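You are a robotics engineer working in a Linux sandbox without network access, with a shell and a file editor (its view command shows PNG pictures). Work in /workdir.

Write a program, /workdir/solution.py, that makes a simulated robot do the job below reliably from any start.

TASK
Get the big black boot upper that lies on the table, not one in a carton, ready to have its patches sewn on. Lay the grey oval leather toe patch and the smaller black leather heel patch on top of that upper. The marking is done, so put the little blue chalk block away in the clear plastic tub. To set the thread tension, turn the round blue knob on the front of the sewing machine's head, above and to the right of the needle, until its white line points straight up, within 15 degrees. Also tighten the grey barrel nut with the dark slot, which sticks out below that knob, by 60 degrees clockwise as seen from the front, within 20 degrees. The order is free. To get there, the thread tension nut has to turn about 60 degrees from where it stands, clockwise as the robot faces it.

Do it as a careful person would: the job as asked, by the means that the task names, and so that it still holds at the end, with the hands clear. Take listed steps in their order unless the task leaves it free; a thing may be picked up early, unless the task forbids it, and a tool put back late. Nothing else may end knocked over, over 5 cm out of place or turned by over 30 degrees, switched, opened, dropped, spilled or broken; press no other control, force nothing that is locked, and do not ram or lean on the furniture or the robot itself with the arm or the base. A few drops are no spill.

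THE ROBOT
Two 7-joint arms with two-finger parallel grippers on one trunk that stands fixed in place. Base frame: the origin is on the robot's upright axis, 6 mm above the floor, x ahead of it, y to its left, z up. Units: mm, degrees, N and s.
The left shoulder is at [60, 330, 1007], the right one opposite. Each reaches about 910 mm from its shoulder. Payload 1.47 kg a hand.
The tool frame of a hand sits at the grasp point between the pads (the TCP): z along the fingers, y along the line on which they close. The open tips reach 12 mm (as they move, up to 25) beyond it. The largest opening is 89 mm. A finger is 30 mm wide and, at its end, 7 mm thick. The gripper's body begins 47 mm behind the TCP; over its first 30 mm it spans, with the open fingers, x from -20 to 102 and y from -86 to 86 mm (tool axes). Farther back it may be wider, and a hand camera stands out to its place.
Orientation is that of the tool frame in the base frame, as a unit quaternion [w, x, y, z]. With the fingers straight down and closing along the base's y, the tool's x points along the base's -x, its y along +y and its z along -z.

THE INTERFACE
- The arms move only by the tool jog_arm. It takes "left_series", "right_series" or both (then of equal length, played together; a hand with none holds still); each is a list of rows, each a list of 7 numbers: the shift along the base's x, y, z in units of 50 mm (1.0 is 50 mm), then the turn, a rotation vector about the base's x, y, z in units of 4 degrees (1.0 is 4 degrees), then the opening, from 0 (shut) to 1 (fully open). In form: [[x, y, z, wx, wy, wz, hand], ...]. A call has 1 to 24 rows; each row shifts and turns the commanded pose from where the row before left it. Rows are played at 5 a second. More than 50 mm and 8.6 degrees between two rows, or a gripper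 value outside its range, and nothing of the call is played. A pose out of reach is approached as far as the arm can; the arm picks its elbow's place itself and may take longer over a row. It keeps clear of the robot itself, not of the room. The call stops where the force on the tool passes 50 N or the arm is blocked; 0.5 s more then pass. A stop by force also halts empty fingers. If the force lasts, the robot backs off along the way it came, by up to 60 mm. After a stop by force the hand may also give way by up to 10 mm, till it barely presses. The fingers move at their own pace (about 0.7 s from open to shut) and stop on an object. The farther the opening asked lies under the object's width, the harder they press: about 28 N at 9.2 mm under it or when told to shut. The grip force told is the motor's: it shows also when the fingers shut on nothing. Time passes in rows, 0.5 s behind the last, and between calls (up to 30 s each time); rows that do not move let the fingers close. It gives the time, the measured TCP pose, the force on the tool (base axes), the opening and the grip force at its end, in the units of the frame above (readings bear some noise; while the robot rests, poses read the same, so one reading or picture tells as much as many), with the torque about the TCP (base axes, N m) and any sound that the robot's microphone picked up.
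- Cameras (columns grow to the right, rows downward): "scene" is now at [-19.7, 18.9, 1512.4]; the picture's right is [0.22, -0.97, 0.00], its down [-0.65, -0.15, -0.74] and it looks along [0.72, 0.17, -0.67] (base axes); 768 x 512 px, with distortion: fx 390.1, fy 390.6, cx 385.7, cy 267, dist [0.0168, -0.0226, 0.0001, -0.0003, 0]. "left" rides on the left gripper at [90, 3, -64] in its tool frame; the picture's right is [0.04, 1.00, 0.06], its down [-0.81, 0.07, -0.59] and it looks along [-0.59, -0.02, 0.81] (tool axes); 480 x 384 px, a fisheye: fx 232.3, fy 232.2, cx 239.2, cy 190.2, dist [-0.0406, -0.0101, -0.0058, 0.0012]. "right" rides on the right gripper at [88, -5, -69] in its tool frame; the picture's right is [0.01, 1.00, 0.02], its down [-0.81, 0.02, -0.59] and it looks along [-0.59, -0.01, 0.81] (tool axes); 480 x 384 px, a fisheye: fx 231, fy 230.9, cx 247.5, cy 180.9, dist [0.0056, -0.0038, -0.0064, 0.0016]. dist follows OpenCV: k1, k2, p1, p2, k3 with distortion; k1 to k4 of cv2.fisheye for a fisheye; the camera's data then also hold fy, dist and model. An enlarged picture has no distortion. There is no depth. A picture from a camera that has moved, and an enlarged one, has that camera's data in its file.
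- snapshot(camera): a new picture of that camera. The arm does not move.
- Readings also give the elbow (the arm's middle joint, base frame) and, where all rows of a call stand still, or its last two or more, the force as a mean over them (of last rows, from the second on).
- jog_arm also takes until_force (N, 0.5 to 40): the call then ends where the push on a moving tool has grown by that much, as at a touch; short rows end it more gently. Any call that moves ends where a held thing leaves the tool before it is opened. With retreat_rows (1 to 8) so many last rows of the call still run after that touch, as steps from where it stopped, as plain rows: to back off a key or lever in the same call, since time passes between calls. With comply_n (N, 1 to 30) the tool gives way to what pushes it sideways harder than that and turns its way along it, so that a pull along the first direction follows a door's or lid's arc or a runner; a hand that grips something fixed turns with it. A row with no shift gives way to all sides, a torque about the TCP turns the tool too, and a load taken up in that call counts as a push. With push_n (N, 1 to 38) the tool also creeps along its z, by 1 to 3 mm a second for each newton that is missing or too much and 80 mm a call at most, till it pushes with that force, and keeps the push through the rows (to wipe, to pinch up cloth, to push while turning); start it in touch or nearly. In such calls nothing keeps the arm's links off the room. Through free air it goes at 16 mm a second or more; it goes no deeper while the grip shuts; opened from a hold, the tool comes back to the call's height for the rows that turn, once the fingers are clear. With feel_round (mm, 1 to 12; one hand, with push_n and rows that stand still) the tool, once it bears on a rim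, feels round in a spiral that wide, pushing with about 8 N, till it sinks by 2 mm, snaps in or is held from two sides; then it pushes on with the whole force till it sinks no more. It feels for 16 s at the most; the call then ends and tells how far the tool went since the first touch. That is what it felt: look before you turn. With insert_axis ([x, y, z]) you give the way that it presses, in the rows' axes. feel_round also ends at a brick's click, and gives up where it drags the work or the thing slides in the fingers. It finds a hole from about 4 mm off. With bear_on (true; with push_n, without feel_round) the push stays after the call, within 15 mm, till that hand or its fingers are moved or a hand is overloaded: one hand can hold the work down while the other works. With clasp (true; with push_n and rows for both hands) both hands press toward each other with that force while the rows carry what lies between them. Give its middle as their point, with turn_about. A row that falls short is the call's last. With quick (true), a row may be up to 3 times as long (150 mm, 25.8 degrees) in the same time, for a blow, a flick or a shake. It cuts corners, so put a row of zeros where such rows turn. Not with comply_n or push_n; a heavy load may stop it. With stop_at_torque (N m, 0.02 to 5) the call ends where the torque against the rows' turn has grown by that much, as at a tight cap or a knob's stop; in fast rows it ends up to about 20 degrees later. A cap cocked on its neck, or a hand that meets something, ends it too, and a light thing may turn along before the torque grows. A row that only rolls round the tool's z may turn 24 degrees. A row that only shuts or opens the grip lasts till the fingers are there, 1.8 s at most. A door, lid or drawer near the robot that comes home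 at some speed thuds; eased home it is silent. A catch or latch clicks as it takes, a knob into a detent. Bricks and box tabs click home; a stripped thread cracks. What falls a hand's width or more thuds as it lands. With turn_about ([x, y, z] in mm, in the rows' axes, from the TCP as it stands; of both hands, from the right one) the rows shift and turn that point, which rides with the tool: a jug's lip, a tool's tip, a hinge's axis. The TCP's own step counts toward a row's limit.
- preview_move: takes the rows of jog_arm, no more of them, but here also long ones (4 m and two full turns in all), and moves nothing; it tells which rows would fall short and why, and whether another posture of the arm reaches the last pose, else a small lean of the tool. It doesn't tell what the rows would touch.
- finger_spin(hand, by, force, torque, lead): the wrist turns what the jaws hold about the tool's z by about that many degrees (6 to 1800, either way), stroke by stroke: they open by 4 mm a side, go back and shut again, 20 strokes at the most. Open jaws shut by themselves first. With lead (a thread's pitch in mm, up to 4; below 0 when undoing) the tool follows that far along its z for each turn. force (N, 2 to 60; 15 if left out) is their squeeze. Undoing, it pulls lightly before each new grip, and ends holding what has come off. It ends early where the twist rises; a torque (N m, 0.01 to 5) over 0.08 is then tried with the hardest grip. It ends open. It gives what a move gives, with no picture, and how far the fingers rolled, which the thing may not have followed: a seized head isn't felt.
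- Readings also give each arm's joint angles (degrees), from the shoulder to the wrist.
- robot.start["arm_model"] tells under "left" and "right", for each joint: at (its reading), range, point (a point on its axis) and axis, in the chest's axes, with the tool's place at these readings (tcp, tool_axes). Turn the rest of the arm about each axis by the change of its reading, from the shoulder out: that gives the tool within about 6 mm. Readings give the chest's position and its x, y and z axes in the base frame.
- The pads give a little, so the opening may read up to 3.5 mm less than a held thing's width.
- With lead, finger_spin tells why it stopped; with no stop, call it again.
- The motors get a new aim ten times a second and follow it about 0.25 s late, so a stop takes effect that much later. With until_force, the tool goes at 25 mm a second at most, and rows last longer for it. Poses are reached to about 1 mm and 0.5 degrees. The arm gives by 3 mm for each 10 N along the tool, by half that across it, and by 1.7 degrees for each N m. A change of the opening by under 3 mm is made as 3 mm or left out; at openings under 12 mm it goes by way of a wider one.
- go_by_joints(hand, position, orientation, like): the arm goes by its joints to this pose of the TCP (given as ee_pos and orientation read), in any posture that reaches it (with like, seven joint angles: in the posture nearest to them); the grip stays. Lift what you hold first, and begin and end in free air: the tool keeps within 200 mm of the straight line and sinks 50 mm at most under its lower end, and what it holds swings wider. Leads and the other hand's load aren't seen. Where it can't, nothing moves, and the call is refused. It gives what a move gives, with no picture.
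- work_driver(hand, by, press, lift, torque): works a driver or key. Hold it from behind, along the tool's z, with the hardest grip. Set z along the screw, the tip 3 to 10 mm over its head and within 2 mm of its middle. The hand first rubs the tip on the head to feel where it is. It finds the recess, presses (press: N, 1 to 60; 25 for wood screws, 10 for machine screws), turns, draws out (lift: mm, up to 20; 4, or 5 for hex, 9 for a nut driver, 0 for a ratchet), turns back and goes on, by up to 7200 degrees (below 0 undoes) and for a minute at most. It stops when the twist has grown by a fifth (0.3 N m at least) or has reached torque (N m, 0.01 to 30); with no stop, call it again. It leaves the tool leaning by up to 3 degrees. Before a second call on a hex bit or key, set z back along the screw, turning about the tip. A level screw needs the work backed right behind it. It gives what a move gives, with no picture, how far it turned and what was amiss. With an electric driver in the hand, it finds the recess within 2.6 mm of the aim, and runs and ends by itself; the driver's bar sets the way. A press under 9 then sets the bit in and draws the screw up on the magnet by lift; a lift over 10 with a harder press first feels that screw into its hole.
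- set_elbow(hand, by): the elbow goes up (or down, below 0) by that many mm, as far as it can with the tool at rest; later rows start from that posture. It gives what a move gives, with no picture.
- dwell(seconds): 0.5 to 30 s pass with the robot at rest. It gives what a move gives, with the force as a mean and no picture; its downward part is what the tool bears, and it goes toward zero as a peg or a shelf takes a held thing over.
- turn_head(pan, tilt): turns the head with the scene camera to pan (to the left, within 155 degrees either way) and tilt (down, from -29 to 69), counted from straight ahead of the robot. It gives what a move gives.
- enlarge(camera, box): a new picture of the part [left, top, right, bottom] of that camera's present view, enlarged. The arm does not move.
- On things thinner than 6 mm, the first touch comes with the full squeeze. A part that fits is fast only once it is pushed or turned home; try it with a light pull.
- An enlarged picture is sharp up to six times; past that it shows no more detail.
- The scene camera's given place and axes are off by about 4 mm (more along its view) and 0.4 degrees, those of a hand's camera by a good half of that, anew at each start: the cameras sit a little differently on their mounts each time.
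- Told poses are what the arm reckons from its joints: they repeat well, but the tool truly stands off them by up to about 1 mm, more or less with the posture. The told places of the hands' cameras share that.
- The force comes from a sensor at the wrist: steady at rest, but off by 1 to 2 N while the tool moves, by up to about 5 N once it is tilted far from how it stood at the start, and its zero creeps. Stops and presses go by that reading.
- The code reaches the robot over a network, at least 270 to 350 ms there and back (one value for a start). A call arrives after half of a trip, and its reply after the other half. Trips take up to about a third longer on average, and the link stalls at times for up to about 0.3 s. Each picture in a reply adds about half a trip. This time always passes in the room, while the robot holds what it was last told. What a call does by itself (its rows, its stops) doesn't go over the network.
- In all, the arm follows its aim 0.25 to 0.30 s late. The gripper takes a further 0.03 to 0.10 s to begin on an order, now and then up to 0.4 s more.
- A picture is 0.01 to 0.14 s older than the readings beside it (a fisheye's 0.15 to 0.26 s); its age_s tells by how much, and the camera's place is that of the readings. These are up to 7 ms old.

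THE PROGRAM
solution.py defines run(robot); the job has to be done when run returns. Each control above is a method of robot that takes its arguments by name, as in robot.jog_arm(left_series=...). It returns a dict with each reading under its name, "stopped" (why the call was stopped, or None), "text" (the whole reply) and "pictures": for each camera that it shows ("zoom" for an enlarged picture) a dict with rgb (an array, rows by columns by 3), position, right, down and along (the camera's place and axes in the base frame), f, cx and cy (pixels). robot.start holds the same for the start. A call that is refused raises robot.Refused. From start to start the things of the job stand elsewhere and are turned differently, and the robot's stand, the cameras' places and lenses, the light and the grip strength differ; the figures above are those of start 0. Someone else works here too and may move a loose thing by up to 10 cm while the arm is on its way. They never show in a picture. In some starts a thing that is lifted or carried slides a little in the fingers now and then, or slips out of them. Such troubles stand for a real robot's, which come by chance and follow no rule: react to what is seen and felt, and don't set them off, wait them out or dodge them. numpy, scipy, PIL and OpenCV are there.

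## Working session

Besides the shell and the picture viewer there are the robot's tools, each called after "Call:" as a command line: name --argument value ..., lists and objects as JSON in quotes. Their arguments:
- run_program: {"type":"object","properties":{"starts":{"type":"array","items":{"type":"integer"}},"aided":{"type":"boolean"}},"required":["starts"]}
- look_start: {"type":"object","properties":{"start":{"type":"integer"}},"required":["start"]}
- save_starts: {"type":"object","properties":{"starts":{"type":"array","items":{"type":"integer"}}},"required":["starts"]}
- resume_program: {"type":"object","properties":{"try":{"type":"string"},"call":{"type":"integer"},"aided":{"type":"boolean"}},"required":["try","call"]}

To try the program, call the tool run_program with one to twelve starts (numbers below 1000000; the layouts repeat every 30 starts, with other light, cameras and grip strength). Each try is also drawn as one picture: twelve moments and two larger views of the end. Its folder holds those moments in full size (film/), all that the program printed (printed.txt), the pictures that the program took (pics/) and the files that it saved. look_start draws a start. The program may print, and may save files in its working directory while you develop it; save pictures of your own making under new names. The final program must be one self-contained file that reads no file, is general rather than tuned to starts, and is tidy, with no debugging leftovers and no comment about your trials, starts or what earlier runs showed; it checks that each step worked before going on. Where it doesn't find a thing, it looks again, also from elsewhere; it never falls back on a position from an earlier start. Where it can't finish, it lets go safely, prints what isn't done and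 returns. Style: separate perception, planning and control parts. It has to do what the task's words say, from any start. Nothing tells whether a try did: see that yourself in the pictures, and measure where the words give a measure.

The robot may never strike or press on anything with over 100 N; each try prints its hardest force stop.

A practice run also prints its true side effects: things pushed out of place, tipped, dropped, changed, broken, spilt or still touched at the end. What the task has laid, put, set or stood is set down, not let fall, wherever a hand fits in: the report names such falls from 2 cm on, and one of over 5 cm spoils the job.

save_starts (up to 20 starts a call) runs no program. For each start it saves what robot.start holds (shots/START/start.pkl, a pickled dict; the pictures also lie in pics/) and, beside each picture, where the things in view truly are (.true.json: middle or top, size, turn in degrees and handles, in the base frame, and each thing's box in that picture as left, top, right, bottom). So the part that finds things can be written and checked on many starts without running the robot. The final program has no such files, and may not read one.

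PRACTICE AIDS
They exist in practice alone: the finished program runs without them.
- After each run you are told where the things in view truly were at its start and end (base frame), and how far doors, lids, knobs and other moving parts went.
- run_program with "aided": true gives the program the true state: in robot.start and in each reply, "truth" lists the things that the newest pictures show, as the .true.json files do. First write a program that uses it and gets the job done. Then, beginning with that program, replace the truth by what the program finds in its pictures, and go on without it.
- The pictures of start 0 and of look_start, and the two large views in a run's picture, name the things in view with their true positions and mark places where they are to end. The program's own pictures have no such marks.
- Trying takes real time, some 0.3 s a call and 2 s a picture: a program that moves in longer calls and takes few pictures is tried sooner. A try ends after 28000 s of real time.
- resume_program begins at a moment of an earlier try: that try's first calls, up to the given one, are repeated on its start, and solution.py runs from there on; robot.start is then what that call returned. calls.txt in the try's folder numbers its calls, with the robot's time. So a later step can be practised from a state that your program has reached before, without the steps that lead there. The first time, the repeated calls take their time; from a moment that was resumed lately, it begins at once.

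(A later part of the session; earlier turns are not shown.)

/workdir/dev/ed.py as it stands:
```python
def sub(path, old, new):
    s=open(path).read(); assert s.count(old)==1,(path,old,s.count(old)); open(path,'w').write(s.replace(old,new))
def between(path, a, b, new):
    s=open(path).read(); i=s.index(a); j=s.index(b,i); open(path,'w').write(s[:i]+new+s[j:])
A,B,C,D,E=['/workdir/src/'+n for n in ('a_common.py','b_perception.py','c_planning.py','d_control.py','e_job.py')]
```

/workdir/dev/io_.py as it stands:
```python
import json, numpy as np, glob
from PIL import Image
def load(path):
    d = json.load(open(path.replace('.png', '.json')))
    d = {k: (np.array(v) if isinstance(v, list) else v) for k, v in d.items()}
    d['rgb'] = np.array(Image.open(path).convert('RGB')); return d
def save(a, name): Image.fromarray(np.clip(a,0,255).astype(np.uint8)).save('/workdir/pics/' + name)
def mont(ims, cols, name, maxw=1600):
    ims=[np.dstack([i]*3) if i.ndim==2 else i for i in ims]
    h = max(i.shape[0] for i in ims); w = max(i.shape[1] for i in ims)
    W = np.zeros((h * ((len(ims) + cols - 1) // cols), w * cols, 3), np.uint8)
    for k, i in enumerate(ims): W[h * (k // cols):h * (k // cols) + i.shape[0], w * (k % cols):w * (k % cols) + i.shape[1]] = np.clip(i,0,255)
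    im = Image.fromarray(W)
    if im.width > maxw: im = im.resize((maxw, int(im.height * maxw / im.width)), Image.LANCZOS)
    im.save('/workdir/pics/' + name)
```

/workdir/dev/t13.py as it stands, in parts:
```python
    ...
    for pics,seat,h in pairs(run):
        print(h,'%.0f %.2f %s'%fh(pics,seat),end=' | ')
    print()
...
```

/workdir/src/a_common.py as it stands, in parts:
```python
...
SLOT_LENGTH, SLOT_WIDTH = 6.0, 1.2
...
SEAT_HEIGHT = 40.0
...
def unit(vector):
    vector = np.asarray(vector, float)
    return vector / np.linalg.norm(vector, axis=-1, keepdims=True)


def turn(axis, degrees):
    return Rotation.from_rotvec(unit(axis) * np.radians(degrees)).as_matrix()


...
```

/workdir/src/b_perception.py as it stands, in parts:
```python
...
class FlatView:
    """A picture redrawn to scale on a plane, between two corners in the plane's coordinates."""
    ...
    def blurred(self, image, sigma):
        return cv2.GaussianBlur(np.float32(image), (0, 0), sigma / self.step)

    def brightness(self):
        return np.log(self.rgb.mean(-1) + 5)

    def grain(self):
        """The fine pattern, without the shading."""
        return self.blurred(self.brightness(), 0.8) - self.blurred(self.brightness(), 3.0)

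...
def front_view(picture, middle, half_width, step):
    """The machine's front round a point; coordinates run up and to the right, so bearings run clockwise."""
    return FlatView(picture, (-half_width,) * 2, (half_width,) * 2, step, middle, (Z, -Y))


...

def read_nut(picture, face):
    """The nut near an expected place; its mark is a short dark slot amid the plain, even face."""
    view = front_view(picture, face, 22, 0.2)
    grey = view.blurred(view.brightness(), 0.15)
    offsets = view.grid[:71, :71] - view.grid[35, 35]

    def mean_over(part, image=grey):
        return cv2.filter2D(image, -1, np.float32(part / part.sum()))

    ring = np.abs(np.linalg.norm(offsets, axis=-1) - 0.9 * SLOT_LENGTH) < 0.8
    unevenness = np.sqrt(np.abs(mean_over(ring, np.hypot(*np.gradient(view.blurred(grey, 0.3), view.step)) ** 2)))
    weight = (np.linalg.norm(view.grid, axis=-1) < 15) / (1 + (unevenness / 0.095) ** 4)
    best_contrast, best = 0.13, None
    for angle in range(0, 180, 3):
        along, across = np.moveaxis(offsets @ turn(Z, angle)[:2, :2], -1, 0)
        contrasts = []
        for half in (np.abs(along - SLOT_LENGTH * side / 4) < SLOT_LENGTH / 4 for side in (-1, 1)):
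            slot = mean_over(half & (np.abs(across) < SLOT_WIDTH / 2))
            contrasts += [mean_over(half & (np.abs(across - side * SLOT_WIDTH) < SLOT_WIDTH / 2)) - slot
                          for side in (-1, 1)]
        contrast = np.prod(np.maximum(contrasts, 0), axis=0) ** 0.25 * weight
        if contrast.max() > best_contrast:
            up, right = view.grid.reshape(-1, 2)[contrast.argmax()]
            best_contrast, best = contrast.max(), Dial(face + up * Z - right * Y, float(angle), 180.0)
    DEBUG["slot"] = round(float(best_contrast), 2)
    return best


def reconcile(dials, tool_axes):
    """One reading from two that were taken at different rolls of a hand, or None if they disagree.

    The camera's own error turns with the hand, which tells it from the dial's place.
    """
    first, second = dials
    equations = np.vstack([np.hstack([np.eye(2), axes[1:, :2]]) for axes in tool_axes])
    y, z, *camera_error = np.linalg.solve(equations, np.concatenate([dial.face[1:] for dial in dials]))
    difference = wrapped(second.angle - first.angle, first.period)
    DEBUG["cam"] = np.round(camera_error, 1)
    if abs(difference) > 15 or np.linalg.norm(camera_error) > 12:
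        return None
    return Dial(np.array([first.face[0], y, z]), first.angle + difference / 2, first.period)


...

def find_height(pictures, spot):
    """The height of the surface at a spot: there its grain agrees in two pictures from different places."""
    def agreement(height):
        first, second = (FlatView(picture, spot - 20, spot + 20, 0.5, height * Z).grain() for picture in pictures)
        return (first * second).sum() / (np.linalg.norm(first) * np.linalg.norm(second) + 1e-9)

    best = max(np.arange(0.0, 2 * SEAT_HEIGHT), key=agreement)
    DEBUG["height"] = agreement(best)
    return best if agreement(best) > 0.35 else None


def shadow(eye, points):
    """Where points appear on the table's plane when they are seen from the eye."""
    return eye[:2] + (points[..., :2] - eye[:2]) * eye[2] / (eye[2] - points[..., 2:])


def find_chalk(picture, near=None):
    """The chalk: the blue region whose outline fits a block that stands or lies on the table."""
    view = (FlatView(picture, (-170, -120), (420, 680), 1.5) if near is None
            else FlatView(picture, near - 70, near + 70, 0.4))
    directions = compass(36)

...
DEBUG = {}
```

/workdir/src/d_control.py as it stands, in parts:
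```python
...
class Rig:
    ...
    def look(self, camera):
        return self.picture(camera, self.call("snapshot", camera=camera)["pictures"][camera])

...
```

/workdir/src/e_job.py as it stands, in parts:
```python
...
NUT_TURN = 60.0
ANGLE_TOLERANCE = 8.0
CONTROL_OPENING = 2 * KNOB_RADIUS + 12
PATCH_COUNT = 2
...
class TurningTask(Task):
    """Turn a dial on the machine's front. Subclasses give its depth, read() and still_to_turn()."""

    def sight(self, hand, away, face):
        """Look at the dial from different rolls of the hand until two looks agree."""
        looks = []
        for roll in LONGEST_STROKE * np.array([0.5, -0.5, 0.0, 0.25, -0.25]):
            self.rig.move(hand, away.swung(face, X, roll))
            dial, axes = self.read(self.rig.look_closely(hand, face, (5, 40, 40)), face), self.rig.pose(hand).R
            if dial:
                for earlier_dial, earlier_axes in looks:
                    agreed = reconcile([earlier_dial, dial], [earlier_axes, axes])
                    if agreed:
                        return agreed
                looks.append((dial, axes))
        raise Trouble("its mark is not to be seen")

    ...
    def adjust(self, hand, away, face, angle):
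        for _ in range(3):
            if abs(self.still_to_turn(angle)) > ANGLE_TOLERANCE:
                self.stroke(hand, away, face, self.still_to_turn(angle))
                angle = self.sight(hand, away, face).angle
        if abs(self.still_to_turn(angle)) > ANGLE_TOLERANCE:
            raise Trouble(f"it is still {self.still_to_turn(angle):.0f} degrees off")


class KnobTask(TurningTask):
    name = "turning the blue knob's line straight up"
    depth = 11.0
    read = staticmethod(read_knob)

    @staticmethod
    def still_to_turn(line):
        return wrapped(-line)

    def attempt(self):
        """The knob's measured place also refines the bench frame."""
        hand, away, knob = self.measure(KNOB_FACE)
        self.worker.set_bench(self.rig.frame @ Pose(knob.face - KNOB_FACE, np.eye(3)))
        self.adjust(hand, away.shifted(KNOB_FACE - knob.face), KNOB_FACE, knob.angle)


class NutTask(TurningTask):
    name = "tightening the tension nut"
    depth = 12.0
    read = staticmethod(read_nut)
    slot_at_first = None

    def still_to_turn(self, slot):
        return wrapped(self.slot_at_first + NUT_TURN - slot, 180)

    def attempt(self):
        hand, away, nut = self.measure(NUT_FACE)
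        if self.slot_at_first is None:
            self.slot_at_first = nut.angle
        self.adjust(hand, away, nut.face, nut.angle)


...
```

```bash
cd /workdir && python3 - <<'E'
import sys; sys.path.insert(0,'dev')
from ed import *
between(B,'def find_height','def shadow','''def find_height(pictures, spot):
    """The height of the surface round a spot: there its grain agrees in two pictures from different places.

    More is taken in on the camera's side of the spot, which the hand does not hide.
    """
    middle = spot + 10 * unit(pictures[-1].eye[:2] - spot)

    def agreement(height):
        views = [FlatView(picture, middle - 27, middle + 27, 0.5, height * Z) for picture in pictures]
        first, second = (np.tanh(view.grain() / 0.05) for view in views)
        shared, *own = (views[0].blurred(product, 4) for product in (first * second, first ** 2, second ** 2))
        return shared / np.sqrt(own[0] * own[1] + 1e-9)

    agreements = np.array([agreement(height) for height in range(2 * int(SEAT_HEIGHT))])
    heights, sure = agreements.argmax(0), agreements.max(0) > 0.6
    surface = max((sure & (np.abs(heights - height) <= 12) for height in range(len(agreements))), key=np.sum)
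    DEBUG["height"] = round(surface.mean(), 2)
    return float(np.median(heights[surface])) if surface.mean() > 0.12 else None


''')
between(B,'def read_nut','def read_nut','''def along_its_edges(picture, nut):
    """The nut with its slot's angle taken anew from the slot's two long edges."""
    view = front_view(picture, nut.face, SLOT_LENGTH, 0.1)
    along, across = np.moveaxis(view.grid @ turn(Z, nut.angle)[:2, :2], -1, 0)
    rightward, upward = np.gradient(view.blurred(view.brightness(), 0.2))
    slopes = (upward + 1j * rightward)[(np.abs(along) < SLOT_LENGTH / 4) & (np.abs(across) < SLOT_WIDTH)]
    return replace(nut, angle=float(np.angle((slopes ** 2).sum(), deg=True) / 2 + 90))


''')
sub(B,'''    DEBUG["slot"] = round(float(best_contrast), 2)
    return best
''','''    DEBUG["slot"] = round(float(best_contrast), 2)
    return best and along_its_edges(picture, best)
''')
sub(B,'def reconcile(dials, tool_axes):','def reconcile(dials, tool_axes, largest_error):')
sub(B,'np.linalg.norm(camera_error) > 12:','np.linalg.norm(camera_error) > largest_error:')
sub(E,'[earlier_axes, axes])','[earlier_axes, axes], self.sighting_error)')
sub(E,'''    """Turn a dial on the machine's front. Subclasses give its depth, read() and still_to_turn()."""
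''','''    """Turn a dial on the machine's front.

    Subclasses give read() and still_to_turn(), how deep the fingers go over the dial, the tolerance of its angle
    and how far off (mm) it may appear in one look.
    """
''')
s=open(E).read().replace('> ANGLE_TOLERANCE','> self.tolerance').replace('ANGLE_TOLERANCE = 8.0\n','')
s=s.replace('    depth = 11.0\n','    depth, tolerance, sighting_error = 11.0, 7.0, 25.0\n').replace('    depth = 12.0\n','    depth, tolerance, sighting_error = 12.0, 10.0, 12.0\n')
open(E,'w').write(s)
E
sed -i "s/print(h,'%.0f %.2f %s'%fh(pics,seat),end=' | ')/print(h,find_height(pics,seat),DEBUG['height'],find_height(pics,seat+(0,-170)),DEBUG['height'],end=' | ')/; s/^mont(ims.*//" dev/t13.py; python3 dev/t13.py runs/019* runs/020_start1[148] runs/028*; python3 dev/t7.py runs/028* | cut -c1-120
```

```text
019_start15: 44.00 45.0 0.78 0.0 0.73 | 23.00 20.0 0.97 0.0 0.31 | 
019_start2: 50.00 50.0 0.89 2.0 0.72 | 33.00 32.0 0.88 2.0 0.26 | 
019_start5: 51.00 51.0 0.91 5.0 0.8 | 31.00 29.0 0.81 4.0 0.34 | 
019_start7: 48.00 48.0 0.94 4.0 0.86 | 32.00 33.0 0.8 5.0 0.35 | 
020_start11: 49.00 48.0 0.82 5.0 0.74 | 21.00 25.0 0.8 1.0 0.17 | 
020_start14: 50.00 48.0 0.85 1.0 0.7 | 25.00 22.0 0.86 2.0 0.36 | 
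020_start18: 52.00 52.0 0.73 6.0 0.79 | 33.00 32.0 0.67 2.0 0.29 | 
028_start30: 50.00 48.0 0.88 2.0 0.63 | 21.00 25.0 0.67 4.0 0.27 | 
028_start32: 54.00 52.0 0.75 4.0 0.76 | 31.00 28.0 0.97 5.0 0.55 | 
028_start34: 54.00 54.0 0.97 14.0 0.96 | 34.00 33.0 0.76 3.0 0.57 | 
028_start40: 56.00 52.0 0.72 7.0 0.77 | None 38.0 0.52 1.0 0.14 | None 37.0 0.21 8.0 0.24 | None 32.0 0.55 6.0 0.28 | None 40.0 0.38 4.0 0.19 | 35.00 38.0 0.65 2.0 0.18 | 
028_start41: 50.00 51.0 0.8 4.0 0.68 | 27.00 26.0 0.75 1.0 0.17 | 
028_start44: 49.00 48.0 0.73 0.0 0.61 | 28.00 28.0 0.92 3.0 0.21 | 
028_start45: 50.00 48.0 0.81 3.0 0.8 | 28.00 26.0 0.89 2.0 0.26 | 
028_start47: 50.00 48.0 0.92 3.0 0.8 | 28.00 29.0 0.65 10.0 0.48 | 

 028_start30: 7 0.53; 11 0.45; 71 0.49; 70 0.54; 
 028_start32: 13 0.35; 11 0.3; 69 0.37; 73 0.33; 
 028_start34: 7 0.51; 11 0.42; 71 0.44; 69 0.48; 
 028_start40: 9 0.53; 11 0.46; 72 0.49; 69 0.56; 
 028_start41: 5 0.44; 11 0.37; 70 0.4; 70 0.47; 
 028_start44: 6 0.42; 12 0.4; 72 0.38; 69 0.45; 
 028_start45: 15 0.28; 13 0.22; 67 0.35; 73 0.24; 75 0.31; 83 0.25; 
 028_start47: 7 0.46; 10 0.41; 71 0.47; 70 0.52; 0.7142715454101562
```

```bash
cd /workdir && wc -l src/*.py && cat dev/build.sh && cat src/a_common.py && cat src/e_job.py
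```

```text
  228 src/a_common.py
  419 src/b_perception.py
  416 src/c_planning.py
  116 src/d_control.py
  412 src/e_job.py
 1591 total
#!/bin/bash
cd /workdir
if [ "$1" = final ]; then cat src/[a-e]_*.py > solution.py; else cat src/[a-e]_*.py dev/harness.py $1 > solution.py; fi
python3 -m py_compile solution.py
"""Get a boot upper ready for sewing.

The robot sets the blue knob, tightens the tension nut, lays the two leather
patches on the upper and puts the chalk into the tub.

Units are mm, degrees and N. Nearly everything is reckoned in the *bench frame*,
which is found anew in every run: its origin lies on the table top under the
root of the blue knob, x points into the machine's front, y to the left, z up.

Parts: geometry and shapes, perception (pictures in, places out), planning
(places in, poses and postures out), control (talks to the robot), the job.
"""
import itertools
from contextlib import contextmanager, suppress
from dataclasses import dataclass, replace

import cv2
import numpy as np
from scipy import ndimage, optimize
from scipy.spatial.transform import Rotation

# =============================================================================
# Geometry and shapes
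# =============================================================================

X, Y, Z = np.eye(3)
HANDS = ("left", "right")
CUBE_CORNERS = np.array(list(itertools.product((-1.0, 1.0), repeat=3)))

# The sewing machine and its table, in the bench frame.
LANDMARKS = {
    "warning label": ("yellow", (20, -123, 351)),
    "knob": ("blue", (-13, 0, 368)),
    "speed dial": ("blue", (7, -284, 176)),
    "bed sticker": ("blue", (-19, -166, 0)),
    "back-tack key": ("blue", (-9, -257, 361)),
    "power switch": ("red", (-11, -296, 363)),
}
KNOB_FACE = np.array([-19.0, 0.0, 368.0])
KNOB_DEPTH, KNOB_RADIUS = 12.0, 16.0
NUT_FACE = np.array([-25.0, 46.5, 296.5])
SLOT_LENGTH, SLOT_WIDTH = 6.0, 1.2
MACHINE_BOXES = np.array([
    [(-10, 70, 255), (180, 185, 470)],      # head
    [(12, -400, 245), (140, 70, 520)],      # arm, keys and handwheel
    [(-15, -320, 335), (30, -190, 470)],    # control panel
    [(-3, -320, 0), (140, -130, 335)],      # pillar with its dials
    [(-56, -315, 60), (0, -135, 95)],       # reverse lever
    [(20, 35, 0), (100, 125, 200)],         # post
    [(0, 25, 0), (110, 125, 40)],           # its foot
    [(20, 85, 175), (100, 145, 260)],       # needle and roller foot
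    [(-10, -1200, 0), (400, -380, 130)],    # bobbin tray and winder
    [(190, -1200, 0), (500, -340, 1000)],   # thread stand
], float)
CONTROL_BOXES = np.array([
    [(-20, -17, 351), (15, 17, 385)],       # knob
    [(-27, 28, 278), (15, 65, 315)],        # nut
], float)
TABLE_BOXES = np.array([
    [(-160, -1200, -700), (362, 630, 0)],
    [(-800, -1200, -700), (-160, -275, 0)],
], float)

# The robot's shoulder bar and its neck with the head, in the base frame.
BODY_BOXES = np.array([
    [(-150, -420, 0), (140, 420, 800)],
    [(-200, -90, 800), (0, 90, 1600)],
], float)

# Nominal sizes of the loose things; the pictures give the actual scale.
CHALK_STANDING = np.array([29.0, 17.5, 29.0])
CHALK_LYING = np.array([29.0, 29.0, 17.5])
CHALK_EDGE_RADIUS = 3.0
TUB_RIM_RADIUS, TUB_FOOT_RADIUS, TUB_HEIGHT = 46.5, 36.5, 77.0
SEAT_HEIGHT = 40.0
PATCH_AREA = (4000.0, 7800.0)

FULL_OPENING = 89.0
FINGER_WIDTH = 30.0


class Trouble(Exception):
    """A step did not go as planned."""


class Refusal(Trouble):
    """The robot did not take a call; nothing has moved."""


class Slipped(Trouble):
    """What the hand carried has left the fingers."""


def unit(vector):
    vector = np.asarray(vector, float)
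    return vector / np.linalg.norm(vector, axis=-1, keepdims=True)


def turn(axis, degrees):
    return Rotation.from_rotvec(unit(axis) * np.radians(degrees)).as_matrix()


def wrapped(degrees, period=360.0):
    return (degrees + period / 2) % period - period / 2


def bearing(vector):
    return float(np.degrees(np.arctan2(vector[1], vector[0])))


def compass(count):
    """Evenly spread unit vectors in the plane."""
    angles = np.arange(count) * 2 * np.pi / count
    return np.stack([np.cos(angles), np.sin(angles)], -1)


def at_height(xy, z=0.0):
    xy = np.asarray(xy, float)
    return np.concatenate([xy, np.full(xy.shape[:-1] + (1,), z)], -1)


@dataclass(frozen=True)
class Pose:
    """A frame: its origin p and its axes as the columns of R."""
    p: np.ndarray
    R: np.ndarray

    def __matmul__(self, other):
        return Pose(self.place(other.p), self.R @ other.R)

    def place(self, points):
        return np.asarray(points, float) @ self.R.T + self.p

    def inverse(self):
        return Pose(-self.R.T @ self.p, self.R.T)

    def shifted(self, by):
        return Pose(self.p + by, self.R)

    def advanced(self, distance):
        return self.shifted(distance * self.R[:, 2])

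    def rolled(self, degrees):
        return Pose(self.p, self.R @ turn(Z, degrees))

    def swung(self, pivot, axis, degrees):
        rotation = turn(axis, degrees)
        return Pose(pivot + rotation @ (self.p - pivot), rotation @ self.R)

    def step_to(self, other):
        """The shift and the rotation vector (degrees) that lead to another pose."""
        return other.p - self.p, Rotation.from_matrix(other.R @ self.R.T).as_rotvec(degrees=True)


def tip_reach(opening):
    """How far the finger tips stand out beyond the TCP."""
    return float(np.interp(opening, (0, 18, 30, 45, 65, 89), (24.5, 25.0, 24.8, 23.5, 19.8, 12.0)))


def hand_spheres(opening):
    """Spheres (x, y, z, radius) in the tool frame that fill the hand and its camera."""
    half, tip = opening / 2, tip_reach(opening)
    knuckle = (np.interp(opening, (18, 45, 89), (48, 46, 38)), np.interp(opening, (18, 45, 89), (72, 77, 83)))
    finger = [(x, half + 3.5, tip - back, 3.5) for x in (-12, 0, 12) for back in np.arange(3.5, 42, 7)]
    finger += [(x, half + 10, tip - back, 4.5) for x in (-5, 5) for back in range(13, 48, 8)]
    finger += [(x, half + 9, tip - back, 6) for x in (-9, 9) for back in (48, 58, 68)]
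    finger += [(x, half + out, tip - back, 6.5) for x in (-3, 3)
               for out, back in np.vstack([np.linspace((12, 46), (27, 60), 4), np.linspace((32, 63), knuckle, 4)])]
    finger += [(x, y, -59, 12) for x in (-16, 0, 16) for y in (8, 24, 40)]
    finger += [(0, 22, -82, 32), (0, 18, -120, 34)]
    middle = [(0, 0, z, 42) for z in (-150, -190, -230)] + [(91, 0, -80, 23), (60, 0, -103, 10)]
    return np.vstack([finger, np.multiply(finger, (1, -1, 1, 1)), middle])


def box_distance(points, boxes):
    """The distance of each point from the nearest box; negative inside of one."""
    points = np.asarray(points)[..., None, :]
    outside = np.maximum(boxes[:, 0] - points, points - boxes[:, 1])
    return (np.linalg.norm(np.maximum(outside, 0), axis=-1) + np.minimum(outside.max(-1), 0)).min(-1)


@dataclass(frozen=True)
class Dial:
    """The knob or the nut: the middle of its face and its mark's angle, clockwise from straight up."""
    face: np.ndarray
    angle: float
    period: float       # the mark looks the same after this turn


@dataclass(frozen=True)
class Sheet:
    """A flat thing as seen from above."""
    outline: np.ndarray
    centre: np.ndarray
    heading: float      # of its long axis
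    area: float


@dataclass(frozen=True)
class Chalk:
    pose: Pose
    size: np.ndarray

    def corner_centres(self):
        """The centres of the spheres that round its corners."""
        return self.pose.place(CUBE_CORNERS * (self.size / 2 - CHALK_EDGE_RADIUS))


@dataclass(frozen=True)
class Tub:
    centre: np.ndarray
    scale: float

    @property
    def height(self):
        return TUB_HEIGHT * self.scale

    def holds(self, chalk):
        return np.linalg.norm(chalk.pose.p[:2] - self.centre) < TUB_FOOT_RADIUS * self.scale

    def wall_distance(self, points):
        section = np.stack([np.linalg.norm(points[..., :2] - self.centre, axis=-1), points[..., 2]], -1)
        foot = np.array([TUB_FOOT_RADIUS, 0]) * self.scale - (1.5, 0)
        wall = np.array([TUB_RIM_RADIUS - TUB_FOOT_RADIUS, TUB_HEIGHT]) * self.scale
        share = np.clip((section - foot) @ wall / (wall @ wall), 0, 1)
        return np.linalg.norm(section - foot - share[..., None] * wall, axis=-1) - 1.0


# =============================================================================
# The job
# =============================================================================

NUT_TURN = 60.0
CONTROL_OPENING = 2 * KNOB_RADIUS + 12
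PATCH_COUNT = 2
ATTEMPTS = 8
# Parts of the table to look down on, one after the other.
CHALK_SPOTS = ((80, 500), (230, 560), (0, 380), (-40, 560))
UPPER_SPOTS = ((-20, 400), (-20, 250), (60, 520))
PATCH_SPOTS = ((-80, -160), (-160, -340), (-80, 60))


class Worker:
    """Finds the workplace and gets the arms about in it."""

    def __init__(self, robot):
        self.rig, self.planner = Rig(robot), Planner(robot.start)
        self.work_heading = robot.start["head pan, tilt"][0]

    def set_bench(self, bench):
        self.rig.frame = self.planner.bench = bench

    def swing_to(self, hand, posture, splits=2):
        """A leg that the robot refuses is tried in two halves."""
        try:
            self.rig.swing(hand, self.planner.arms[hand].pose_at(posture), posture)
        except Refusal:
            if not splits:
                raise
            for aim in ((self.rig.postures()[hand] + posture) / 2, posture):
                self.swing_to(hand, aim, splits - 1)

    def swing_through(self, hand, postures):
        for posture in postures:
            for leg in self.planner.legs(hand, self.rig.postures()[hand], posture):
                self.swing_to(hand, leg)

    def go_to_posture(self, hand, goal, near_enough):
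        present = self.rig.postures()[hand]
        if np.abs(goal - present).max() > near_enough:
            self.swing_through(hand, self.planner.route(hand, present, goal))

    def rest(self, *hands):
        for hand in hands:
            self.go_to_posture(hand, self.planner.resting_posture(hand, self.work_heading), 20)

    def begin(self, plan):
        """Bring the plan's hand to its first pose, with the other hand out of the way."""
        self.rest(*(hand for hand in HANDS if hand != plan.hand))
        self.go_to_posture(plan.hand, plan.posture, 10)
        self.rig.move(plan.hand, plan.poses[0], opening=plan.opening)

    def back_off(self):
        for hand in HANDS:
            clear = drawn_back(self.rig.pose(hand))
            if not self.rig.is_at(hand, clear, 5):
                self.rig.move(hand, clear, step=15)

    @contextmanager
    def carrying(self, hand, taken_at, opening):
        """If the way fails with the load still in the hand, set it down again where it was taken."""
        try:
            yield
        except Slipped:
            raise
        except Trouble:
            self.rig.move(hand, drawn_back(self.rig.pose(hand)), hover_over(taken_at))
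            self.rig.creep(hand, taken_at)
            self.rig.set_fingers(hand, opening)
            raise

    def clear_the_view(self):
        for hand in HANDS:
            self.swing_through(hand, self.planner.way_aside(hand, self.rig.postures()[hand], self.work_heading))

    def overviews(self, *spots):
        """Hands and their pictures from above, for each spot on the table that a hand can look down on."""
        for spot in spots:
            try:
                plan = self.planner.plan_overview(np.array(spot, float), self.rig.postures())
            except Trouble:
                continue
            self.begin(plan)
            yield plan.hand, self.rig.look(plan.hand)

    def find_workplace(self):
        """Find the sewing machine, looking round if need be."""
        for aside, tilt in ((0, 42), (-25, 35), (25, 35), (-70, 40), (70, 40)):
            self.rig.call("turn_head", pan=float(np.clip(self.work_heading + aside, -150, 150)), tilt=tilt)
            picture = self.rig.look("scene")
            bench = find_bench(picture)
            if bench:
                marks = bench.place([point for _, point in LANDMARKS.values()])
                box = picture.box_round((marks[:, None] + 35 * CUBE_CORNERS).reshape(-1, 3))
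                self.set_bench(find_bench(self.rig.enlarge("scene", box)) or bench)
                return
        raise Trouble("the sewing machine is not to be seen")


class Task:
    """A part of the job. attempt() returns once it has seen that part done; it may be called again after a Trouble."""

    def __init__(self, worker):
        self.worker, self.rig, self.planner = worker, worker.rig, worker.planner


class TurningTask(Task):
    """Turn a dial on the machine's front.

    Subclasses give read() and still_to_turn(), how deep the fingers go over the dial, the tolerance of its angle
    and how far off (mm) it may appear in one look.
    """

    def sight(self, hand, away, face):
        """Look at the dial from different rolls of the hand until two looks agree."""
        looks = []
        for roll in LONGEST_STROKE * np.array([0.5, -0.5, 0.0, 0.25, -0.25]):
            self.rig.move(hand, away.swung(face, X, roll))
            dial, axes = self.read(self.rig.look_closely(hand, face, (5, 40, 40)), face), self.rig.pose(hand).R
            if dial:
                for earlier_dial, earlier_axes in looks:
                    agreed = reconcile([earlier_dial, dial], [earlier_axes, axes], self.sighting_error)
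                    if agreed:
                        return agreed
                looks.append((dial, axes))
        raise Trouble("its mark is not to be seen")

    def measure(self, face):
        """Stand before the dial, look at it and feel its face. Gives the hand, its pose there and the dial."""
        plan = self.planner.plan_turning(face, CONTROL_OPENING + 4, self.rig.postures())
        self.worker.begin(plan)
        hand, away = plan.hand, plan.poses[0]
        dial = self.sight(hand, away, face)
        axes = self.rig.pose(hand).R
        leading_corner = np.round(np.clip(4 * axes[0, 0], -1, 1)) * FINGER_WIDTH / 2 * axes[:, 0]
        probe = tips_at(dial.face - leading_corner, axes, 0)
        self.rig.move(hand, probe.shifted(-30 * X), opening=0)
        if not self.rig.creep(hand, probe.shifted(25 * X), step=3.0):
            raise Trouble("it is not to be felt")
        touch = self.rig.pose(hand)
        self.rig.move(hand, touch.shifted(-20 * X))
        return hand, away.shifted(dial.face - face), replace(dial, face=dial.face + (touch.p - probe.p) * X)

    def stroke(self, hand, away, face, degrees):
        """Take the dial between the finger tips, turn it and let go."""
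        degrees = float(np.clip(degrees, -LONGEST_STROKE, LONGEST_STROKE))
        grip = tips_at(face + self.depth * X, turn(X, -degrees / 2) @ away.R, 2 * KNOB_RADIUS)
        self.rig.move(hand, grip.shifted(-(self.depth + 18) * X), opening=CONTROL_OPENING)
        if self.rig.creep(hand, grip):
            raise Trouble("the fingers met something beside it")
        try:
            self.rig.set_fingers(hand, 0)
            if not 15 < self.rig.width(hand) < CONTROL_OPENING - 5:
                raise Trouble("the fingers missed it")
            self.rig.twist(hand, face, X, degrees, torque=1.2)
        finally:
            self.rig.set_fingers(hand, CONTROL_OPENING)
        self.rig.move(hand, away.swung(face, X, degrees / 2), step=20)

    def adjust(self, hand, away, face, angle):
        for _ in range(3):
            if abs(self.still_to_turn(angle)) > self.tolerance:
                self.stroke(hand, away, face, self.still_to_turn(angle))
                angle = self.sight(hand, away, face).angle
        if abs(self.still_to_turn(angle)) > self.tolerance:
            raise Trouble(f"it is still {self.still_to_turn(angle):.0f} degrees off")


class KnobTask(TurningTask):
    name = "turning the blue knob's line straight up"
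    depth, tolerance, sighting_error = 11.0, 7.0, 25.0
    read = staticmethod(read_knob)

    @staticmethod
    def still_to_turn(line):
        return wrapped(-line)

    def attempt(self):
        """The knob's measured place also refines the bench frame."""
        hand, away, knob = self.measure(KNOB_FACE)
        self.worker.set_bench(self.rig.frame @ Pose(knob.face - KNOB_FACE, np.eye(3)))
        self.adjust(hand, away.shifted(KNOB_FACE - knob.face), KNOB_FACE, knob.angle)


class NutTask(TurningTask):
    name = "tightening the tension nut"
    depth, tolerance, sighting_error = 12.0, 10.0, 12.0
    read = staticmethod(read_nut)
    slot_at_first = None

    def still_to_turn(self, slot):
        return wrapped(self.slot_at_first + NUT_TURN - slot, 180)

    def attempt(self):
        hand, away, nut = self.measure(NUT_FACE)
        if self.slot_at_first is None:
            self.slot_at_first = nut.angle
        self.adjust(hand, away, nut.face, nut.angle)


class ChalkTask(Task):
    name = "putting the chalk into the tub"

    def sight_chalk(self, hand, near):
        return find_chalk(self.rig.look_closely(hand, at_height(near, 15), (45, 45, 15)), near)

    def sight_tub(self, hand, picture):
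        tub = find_tub(picture)
        return tub and find_tub(self.rig.look_closely(hand, at_height(tub.centre, 40), (70, 70, 40)), tub.centre)

    def survey(self):
        """Look down on the table's left part until both the chalk and the tub have been seen."""
        chalk = tub = None
        for hand, picture in self.worker.overviews(*CHALK_SPOTS):
            rough = find_chalk(picture)
            chalk = (rough and self.sight_chalk(hand, rough.pose.p[:2])) or chalk
            tub = self.sight_tub(hand, picture) or tub
            if chalk and tub:
                self.planner.tub = tub
                return chalk
        raise Trouble(f"the {'tub' if chalk else 'chalk'} is not to be seen")

    def take(self, chalk):
        """Gives the hand that has shut on the chalk, and the chalk in that hand's frame."""
        plan = self.planner.plan_chalk_grip(chalk, self.rig.postures())
        self.worker.begin(replace(plan, opening=FULL_OPENING))
        hand, grip = plan.hand, plan.poses[1]
        tub = find_tub(self.rig.look(hand))
        if tub and np.linalg.norm(tub.centre - self.planner.tub.centre) > 15:
            raise Trouble("the tub is no longer where it was")
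        self.rig.set_fingers(hand, plan.opening)
        touched = self.rig.creep(hand, grip.advanced(-45), step=5.0)
        seen = self.sight_chalk(hand, chalk.pose.p[:2])
        if not seen or np.linalg.norm(seen.pose.p - chalk.pose.p) > 10:
            raise Trouble("the chalk is no longer where it was")
        grip = grip.shifted(at_height((seen.pose.p - chalk.pose.p)[:2]))
        if touched or self.rig.creep(hand, grip.advanced(-35), grip, step=5.0):
            raise Trouble("the fingers met something beside the chalk")
        self.rig.set_fingers(hand, 0)
        if self.rig.width(hand) < 10:
            self.rig.set_fingers(hand, plan.opening)
            raise Trouble("the fingers missed the chalk")
        return hand, Chalk(self.rig.pose(hand).inverse() @ seen.pose, seen.size)

    def check_tub(self, hand, over_it):
        """The tub as it stands now; if the fingers hide too much of it, as seen from a step back."""
        tub = find_tub(self.rig.look(hand), self.planner.tub.centre)
        if tub is None:
            self.rig.move(hand, stepped_back(over_it))
            tub = self.sight_tub(hand, self.rig.look(hand))
        if tub is None:
            raise Trouble("the tub is no longer to be seen")
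        return tub

    def carry_to_tub(self, hand, held):
        """Gives the way into the tub, at whose start the hand then is."""
        self.rig.move(hand, hover_over(self.rig.pose(hand)), step=20)
        for _ in range(4):
            carry, way = self.planner.plan_chalk_release(hand, self.rig.pose(hand), held, self.rig.width(hand),
                                                         self.rig.postures()[hand])
            self.rig.move(hand, *carry)
            expected, self.planner.tub = self.planner.tub, self.check_tub(hand, way[0])
            shift = at_height(self.planner.tub.centre - expected.centre)
            if np.linalg.norm(shift) < 8:
                self.rig.move(hand, way[0].shifted(shift))
                return [pose.shifted(shift) for pose in way]
        raise Trouble("the tub does not stay in its place")

    def attempt(self):
        chalk = self.survey()
        if not self.planner.tub.holds(chalk):
            hand, held = self.take(chalk)
            opening = self.rig.width(hand) + RELEASE_GAP
            with self.worker.carrying(hand, self.rig.pose(hand), opening):
                way = self.carry_to_tub(hand, held)
            self.rig.creep(hand, *way[1:], force=3.0, step=5.0)
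            self.rig.set_fingers(hand, opening)
            self.rig.move(hand, *(pose for pose in way[::-1] if pose.p[2] > self.rig.pose(hand).p[2] - 3), step=10)
            chalk = self.survey()
        if not self.planner.tub.holds(chalk):
            raise Trouble("the chalk lies beside the tub")


class PatchTask(Task):
    name = "laying both patches on the upper"

    def __init__(self, worker):
        super().__init__(worker)
        self.close_up = None        # the last picture of the upper
        self.seats_used = []
        self.seen_on_upper = []

    def inspect_upper(self):
        """Finds the upper, notes a patch that has come to lie on it, and gives the picture."""
        for hand, picture in self.worker.overviews(*UPPER_SPOTS):
            upper = find_upper(picture)
            if upper:
                middle = at_height(upper.centre - (40, 20), SEAT_HEIGHT / 2)
                earlier, self.close_up = self.close_up, self.rig.look_closely(hand, middle, (130, 130, SEAT_HEIGHT / 2))
                if earlier:
                    self.seen_on_upper += [sheet.centre for sheet in find_covered(earlier, self.close_up, upper)[:1]]
                self.planner.upper = upper
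                return picture
        raise Trouble("the boot upper is not to be seen")

    def loose_in(self, picture):
        return find_loose_leather(picture, self.planner.upper, self.planner.tub)

    def survey(self):
        """Patches that lie beside the upper; there are none once both have been seen on it."""
        loose = self.loose_in(self.inspect_upper())
        if loose:
            return loose
        for _, picture in self.worker.overviews(*PATCH_SPOTS):
            loose = self.loose_in(picture)
            if loose or len(self.seen_on_upper) >= PATCH_COUNT:
                return loose
        raise Trouble("a patch is to be seen neither on the upper nor beside it")

    def sight_patch(self, hand, near):
        loose = self.loose_in(self.rig.look(hand))
        if not loose:
            raise Trouble("the patch is no longer where it was")
        return nearest_patch(loose, near)

    def stand_over(self, patch):
        """Gives the seat, the plan, the patch as it lies when the hand is over it, and the pose for the pinch."""
        seats = seats_in_order(self.planner.upper, self.seats_used + self.seen_on_upper)
        for _ in range(3):
            seat, plan = self.planner.plan_patch(patch, seats, self.rig.postures())
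            self.worker.begin(plan)
            expected, patch = patch, self.sight_patch(plan.hand, patch.centre)
            if np.linalg.norm(patch.centre - expected.centre) < 12:
                return seat, plan, patch, plan.poses[1].shifted(at_height(patch.centre - expected.centre))
        raise Trouble("the patch does not stay in its place")

    def fold_up(self, hand, patch, pinch):
        """Press the open finger tips on the patch and draw them together."""
        self.rig.move(hand, pinch.shifted(18 * Z))
        if not self.rig.creep(hand, pinch.shifted(-12 * Z), force=3.0, step=2.5):
            raise Trouble("the table is not to be felt")
        if share_in_place(self.rig.look(hand), patch) < 0.75:
            raise Trouble("the patch is no longer where it was")
        self.rig.set_fingers(hand, FOLD_OPENING, step=5.0, rows_before=5, push_n=10)

    def unfold(self, hand, down):
        """Let the patch spread as it comes down on the upper, which is soft and is not to be pressed."""
        self.rig.move(hand, down.shifted(28 * Z), step=15)
        self.rig.play(hand, self.rig.rows_through(hand, [down.shifted(8 * Z)], 3, 5, opening=40))
        self.rig.set_fingers(hand, 72, step=5.0)
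        self.rig.move(hand, hover_over(down), step=15, opening=FULL_OPENING)

    def lay(self, patch):
        seat, plan, patch, pinch = self.stand_over(patch)
        hand, (*_, lifted, on_the_way, beside, over, down) = plan.hand, plan.poses
        self.fold_up(hand, patch, pinch)
        with self.worker.carrying(hand, pinch, PINCH_OPENING):
            self.rig.move(hand, lifted, step=15)
            if share_in_place(self.rig.look(hand), patch) > 0.6:
                raise Slipped("the patch stayed on the table")
            self.rig.move(hand, on_the_way, beside)
            first = self.rig.look(hand)
            self.rig.move(hand, over)
            height = find_height([first, self.rig.look(hand)], seat)
            if height is None:
                raise Trouble("the upper is not under the hand")
        self.unfold(hand, down.shifted((height - SEAT_HEIGHT) * Z))
        self.seats_used.append(seat)

    def attempt(self):
        loose = self.survey()
        for _ in range(PATCH_COUNT):
            if loose:
                self.lay(nearest_patch(loose, self.planner.upper.centre))
                loose = self.survey()
        if loose:
            raise Trouble("a patch lies beside the upper")


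def persevere(task):
    """Try a task until it is done. Gives the last Trouble if it never is."""
    for _ in range(ATTEMPTS):
        try:
            try:
                return task.attempt()
            finally:
                task.worker.back_off()
        except Trouble as trouble:
            last = trouble
            task.planner.note_failure()
            print("RETRY", task.name, trouble)
    return last


def run(robot):
    worker = Worker(robot)
    try:
        worker.clear_the_view()
        worker.find_workplace()
    except Trouble as trouble:
        print(f"Nothing of the job is done: {trouble}.")
        return
    for task in (KnobTask(worker), NutTask(worker), ChalkTask(worker), PatchTask(worker)):
        trouble = persevere(task)
        if trouble:
            print(f"Not done: {task.name} ({trouble}).")
    try:
        worker.rest(*HANDS)
    except Trouble as trouble:
        print(f"The arms could not go back to rest: {trouble}.")
```

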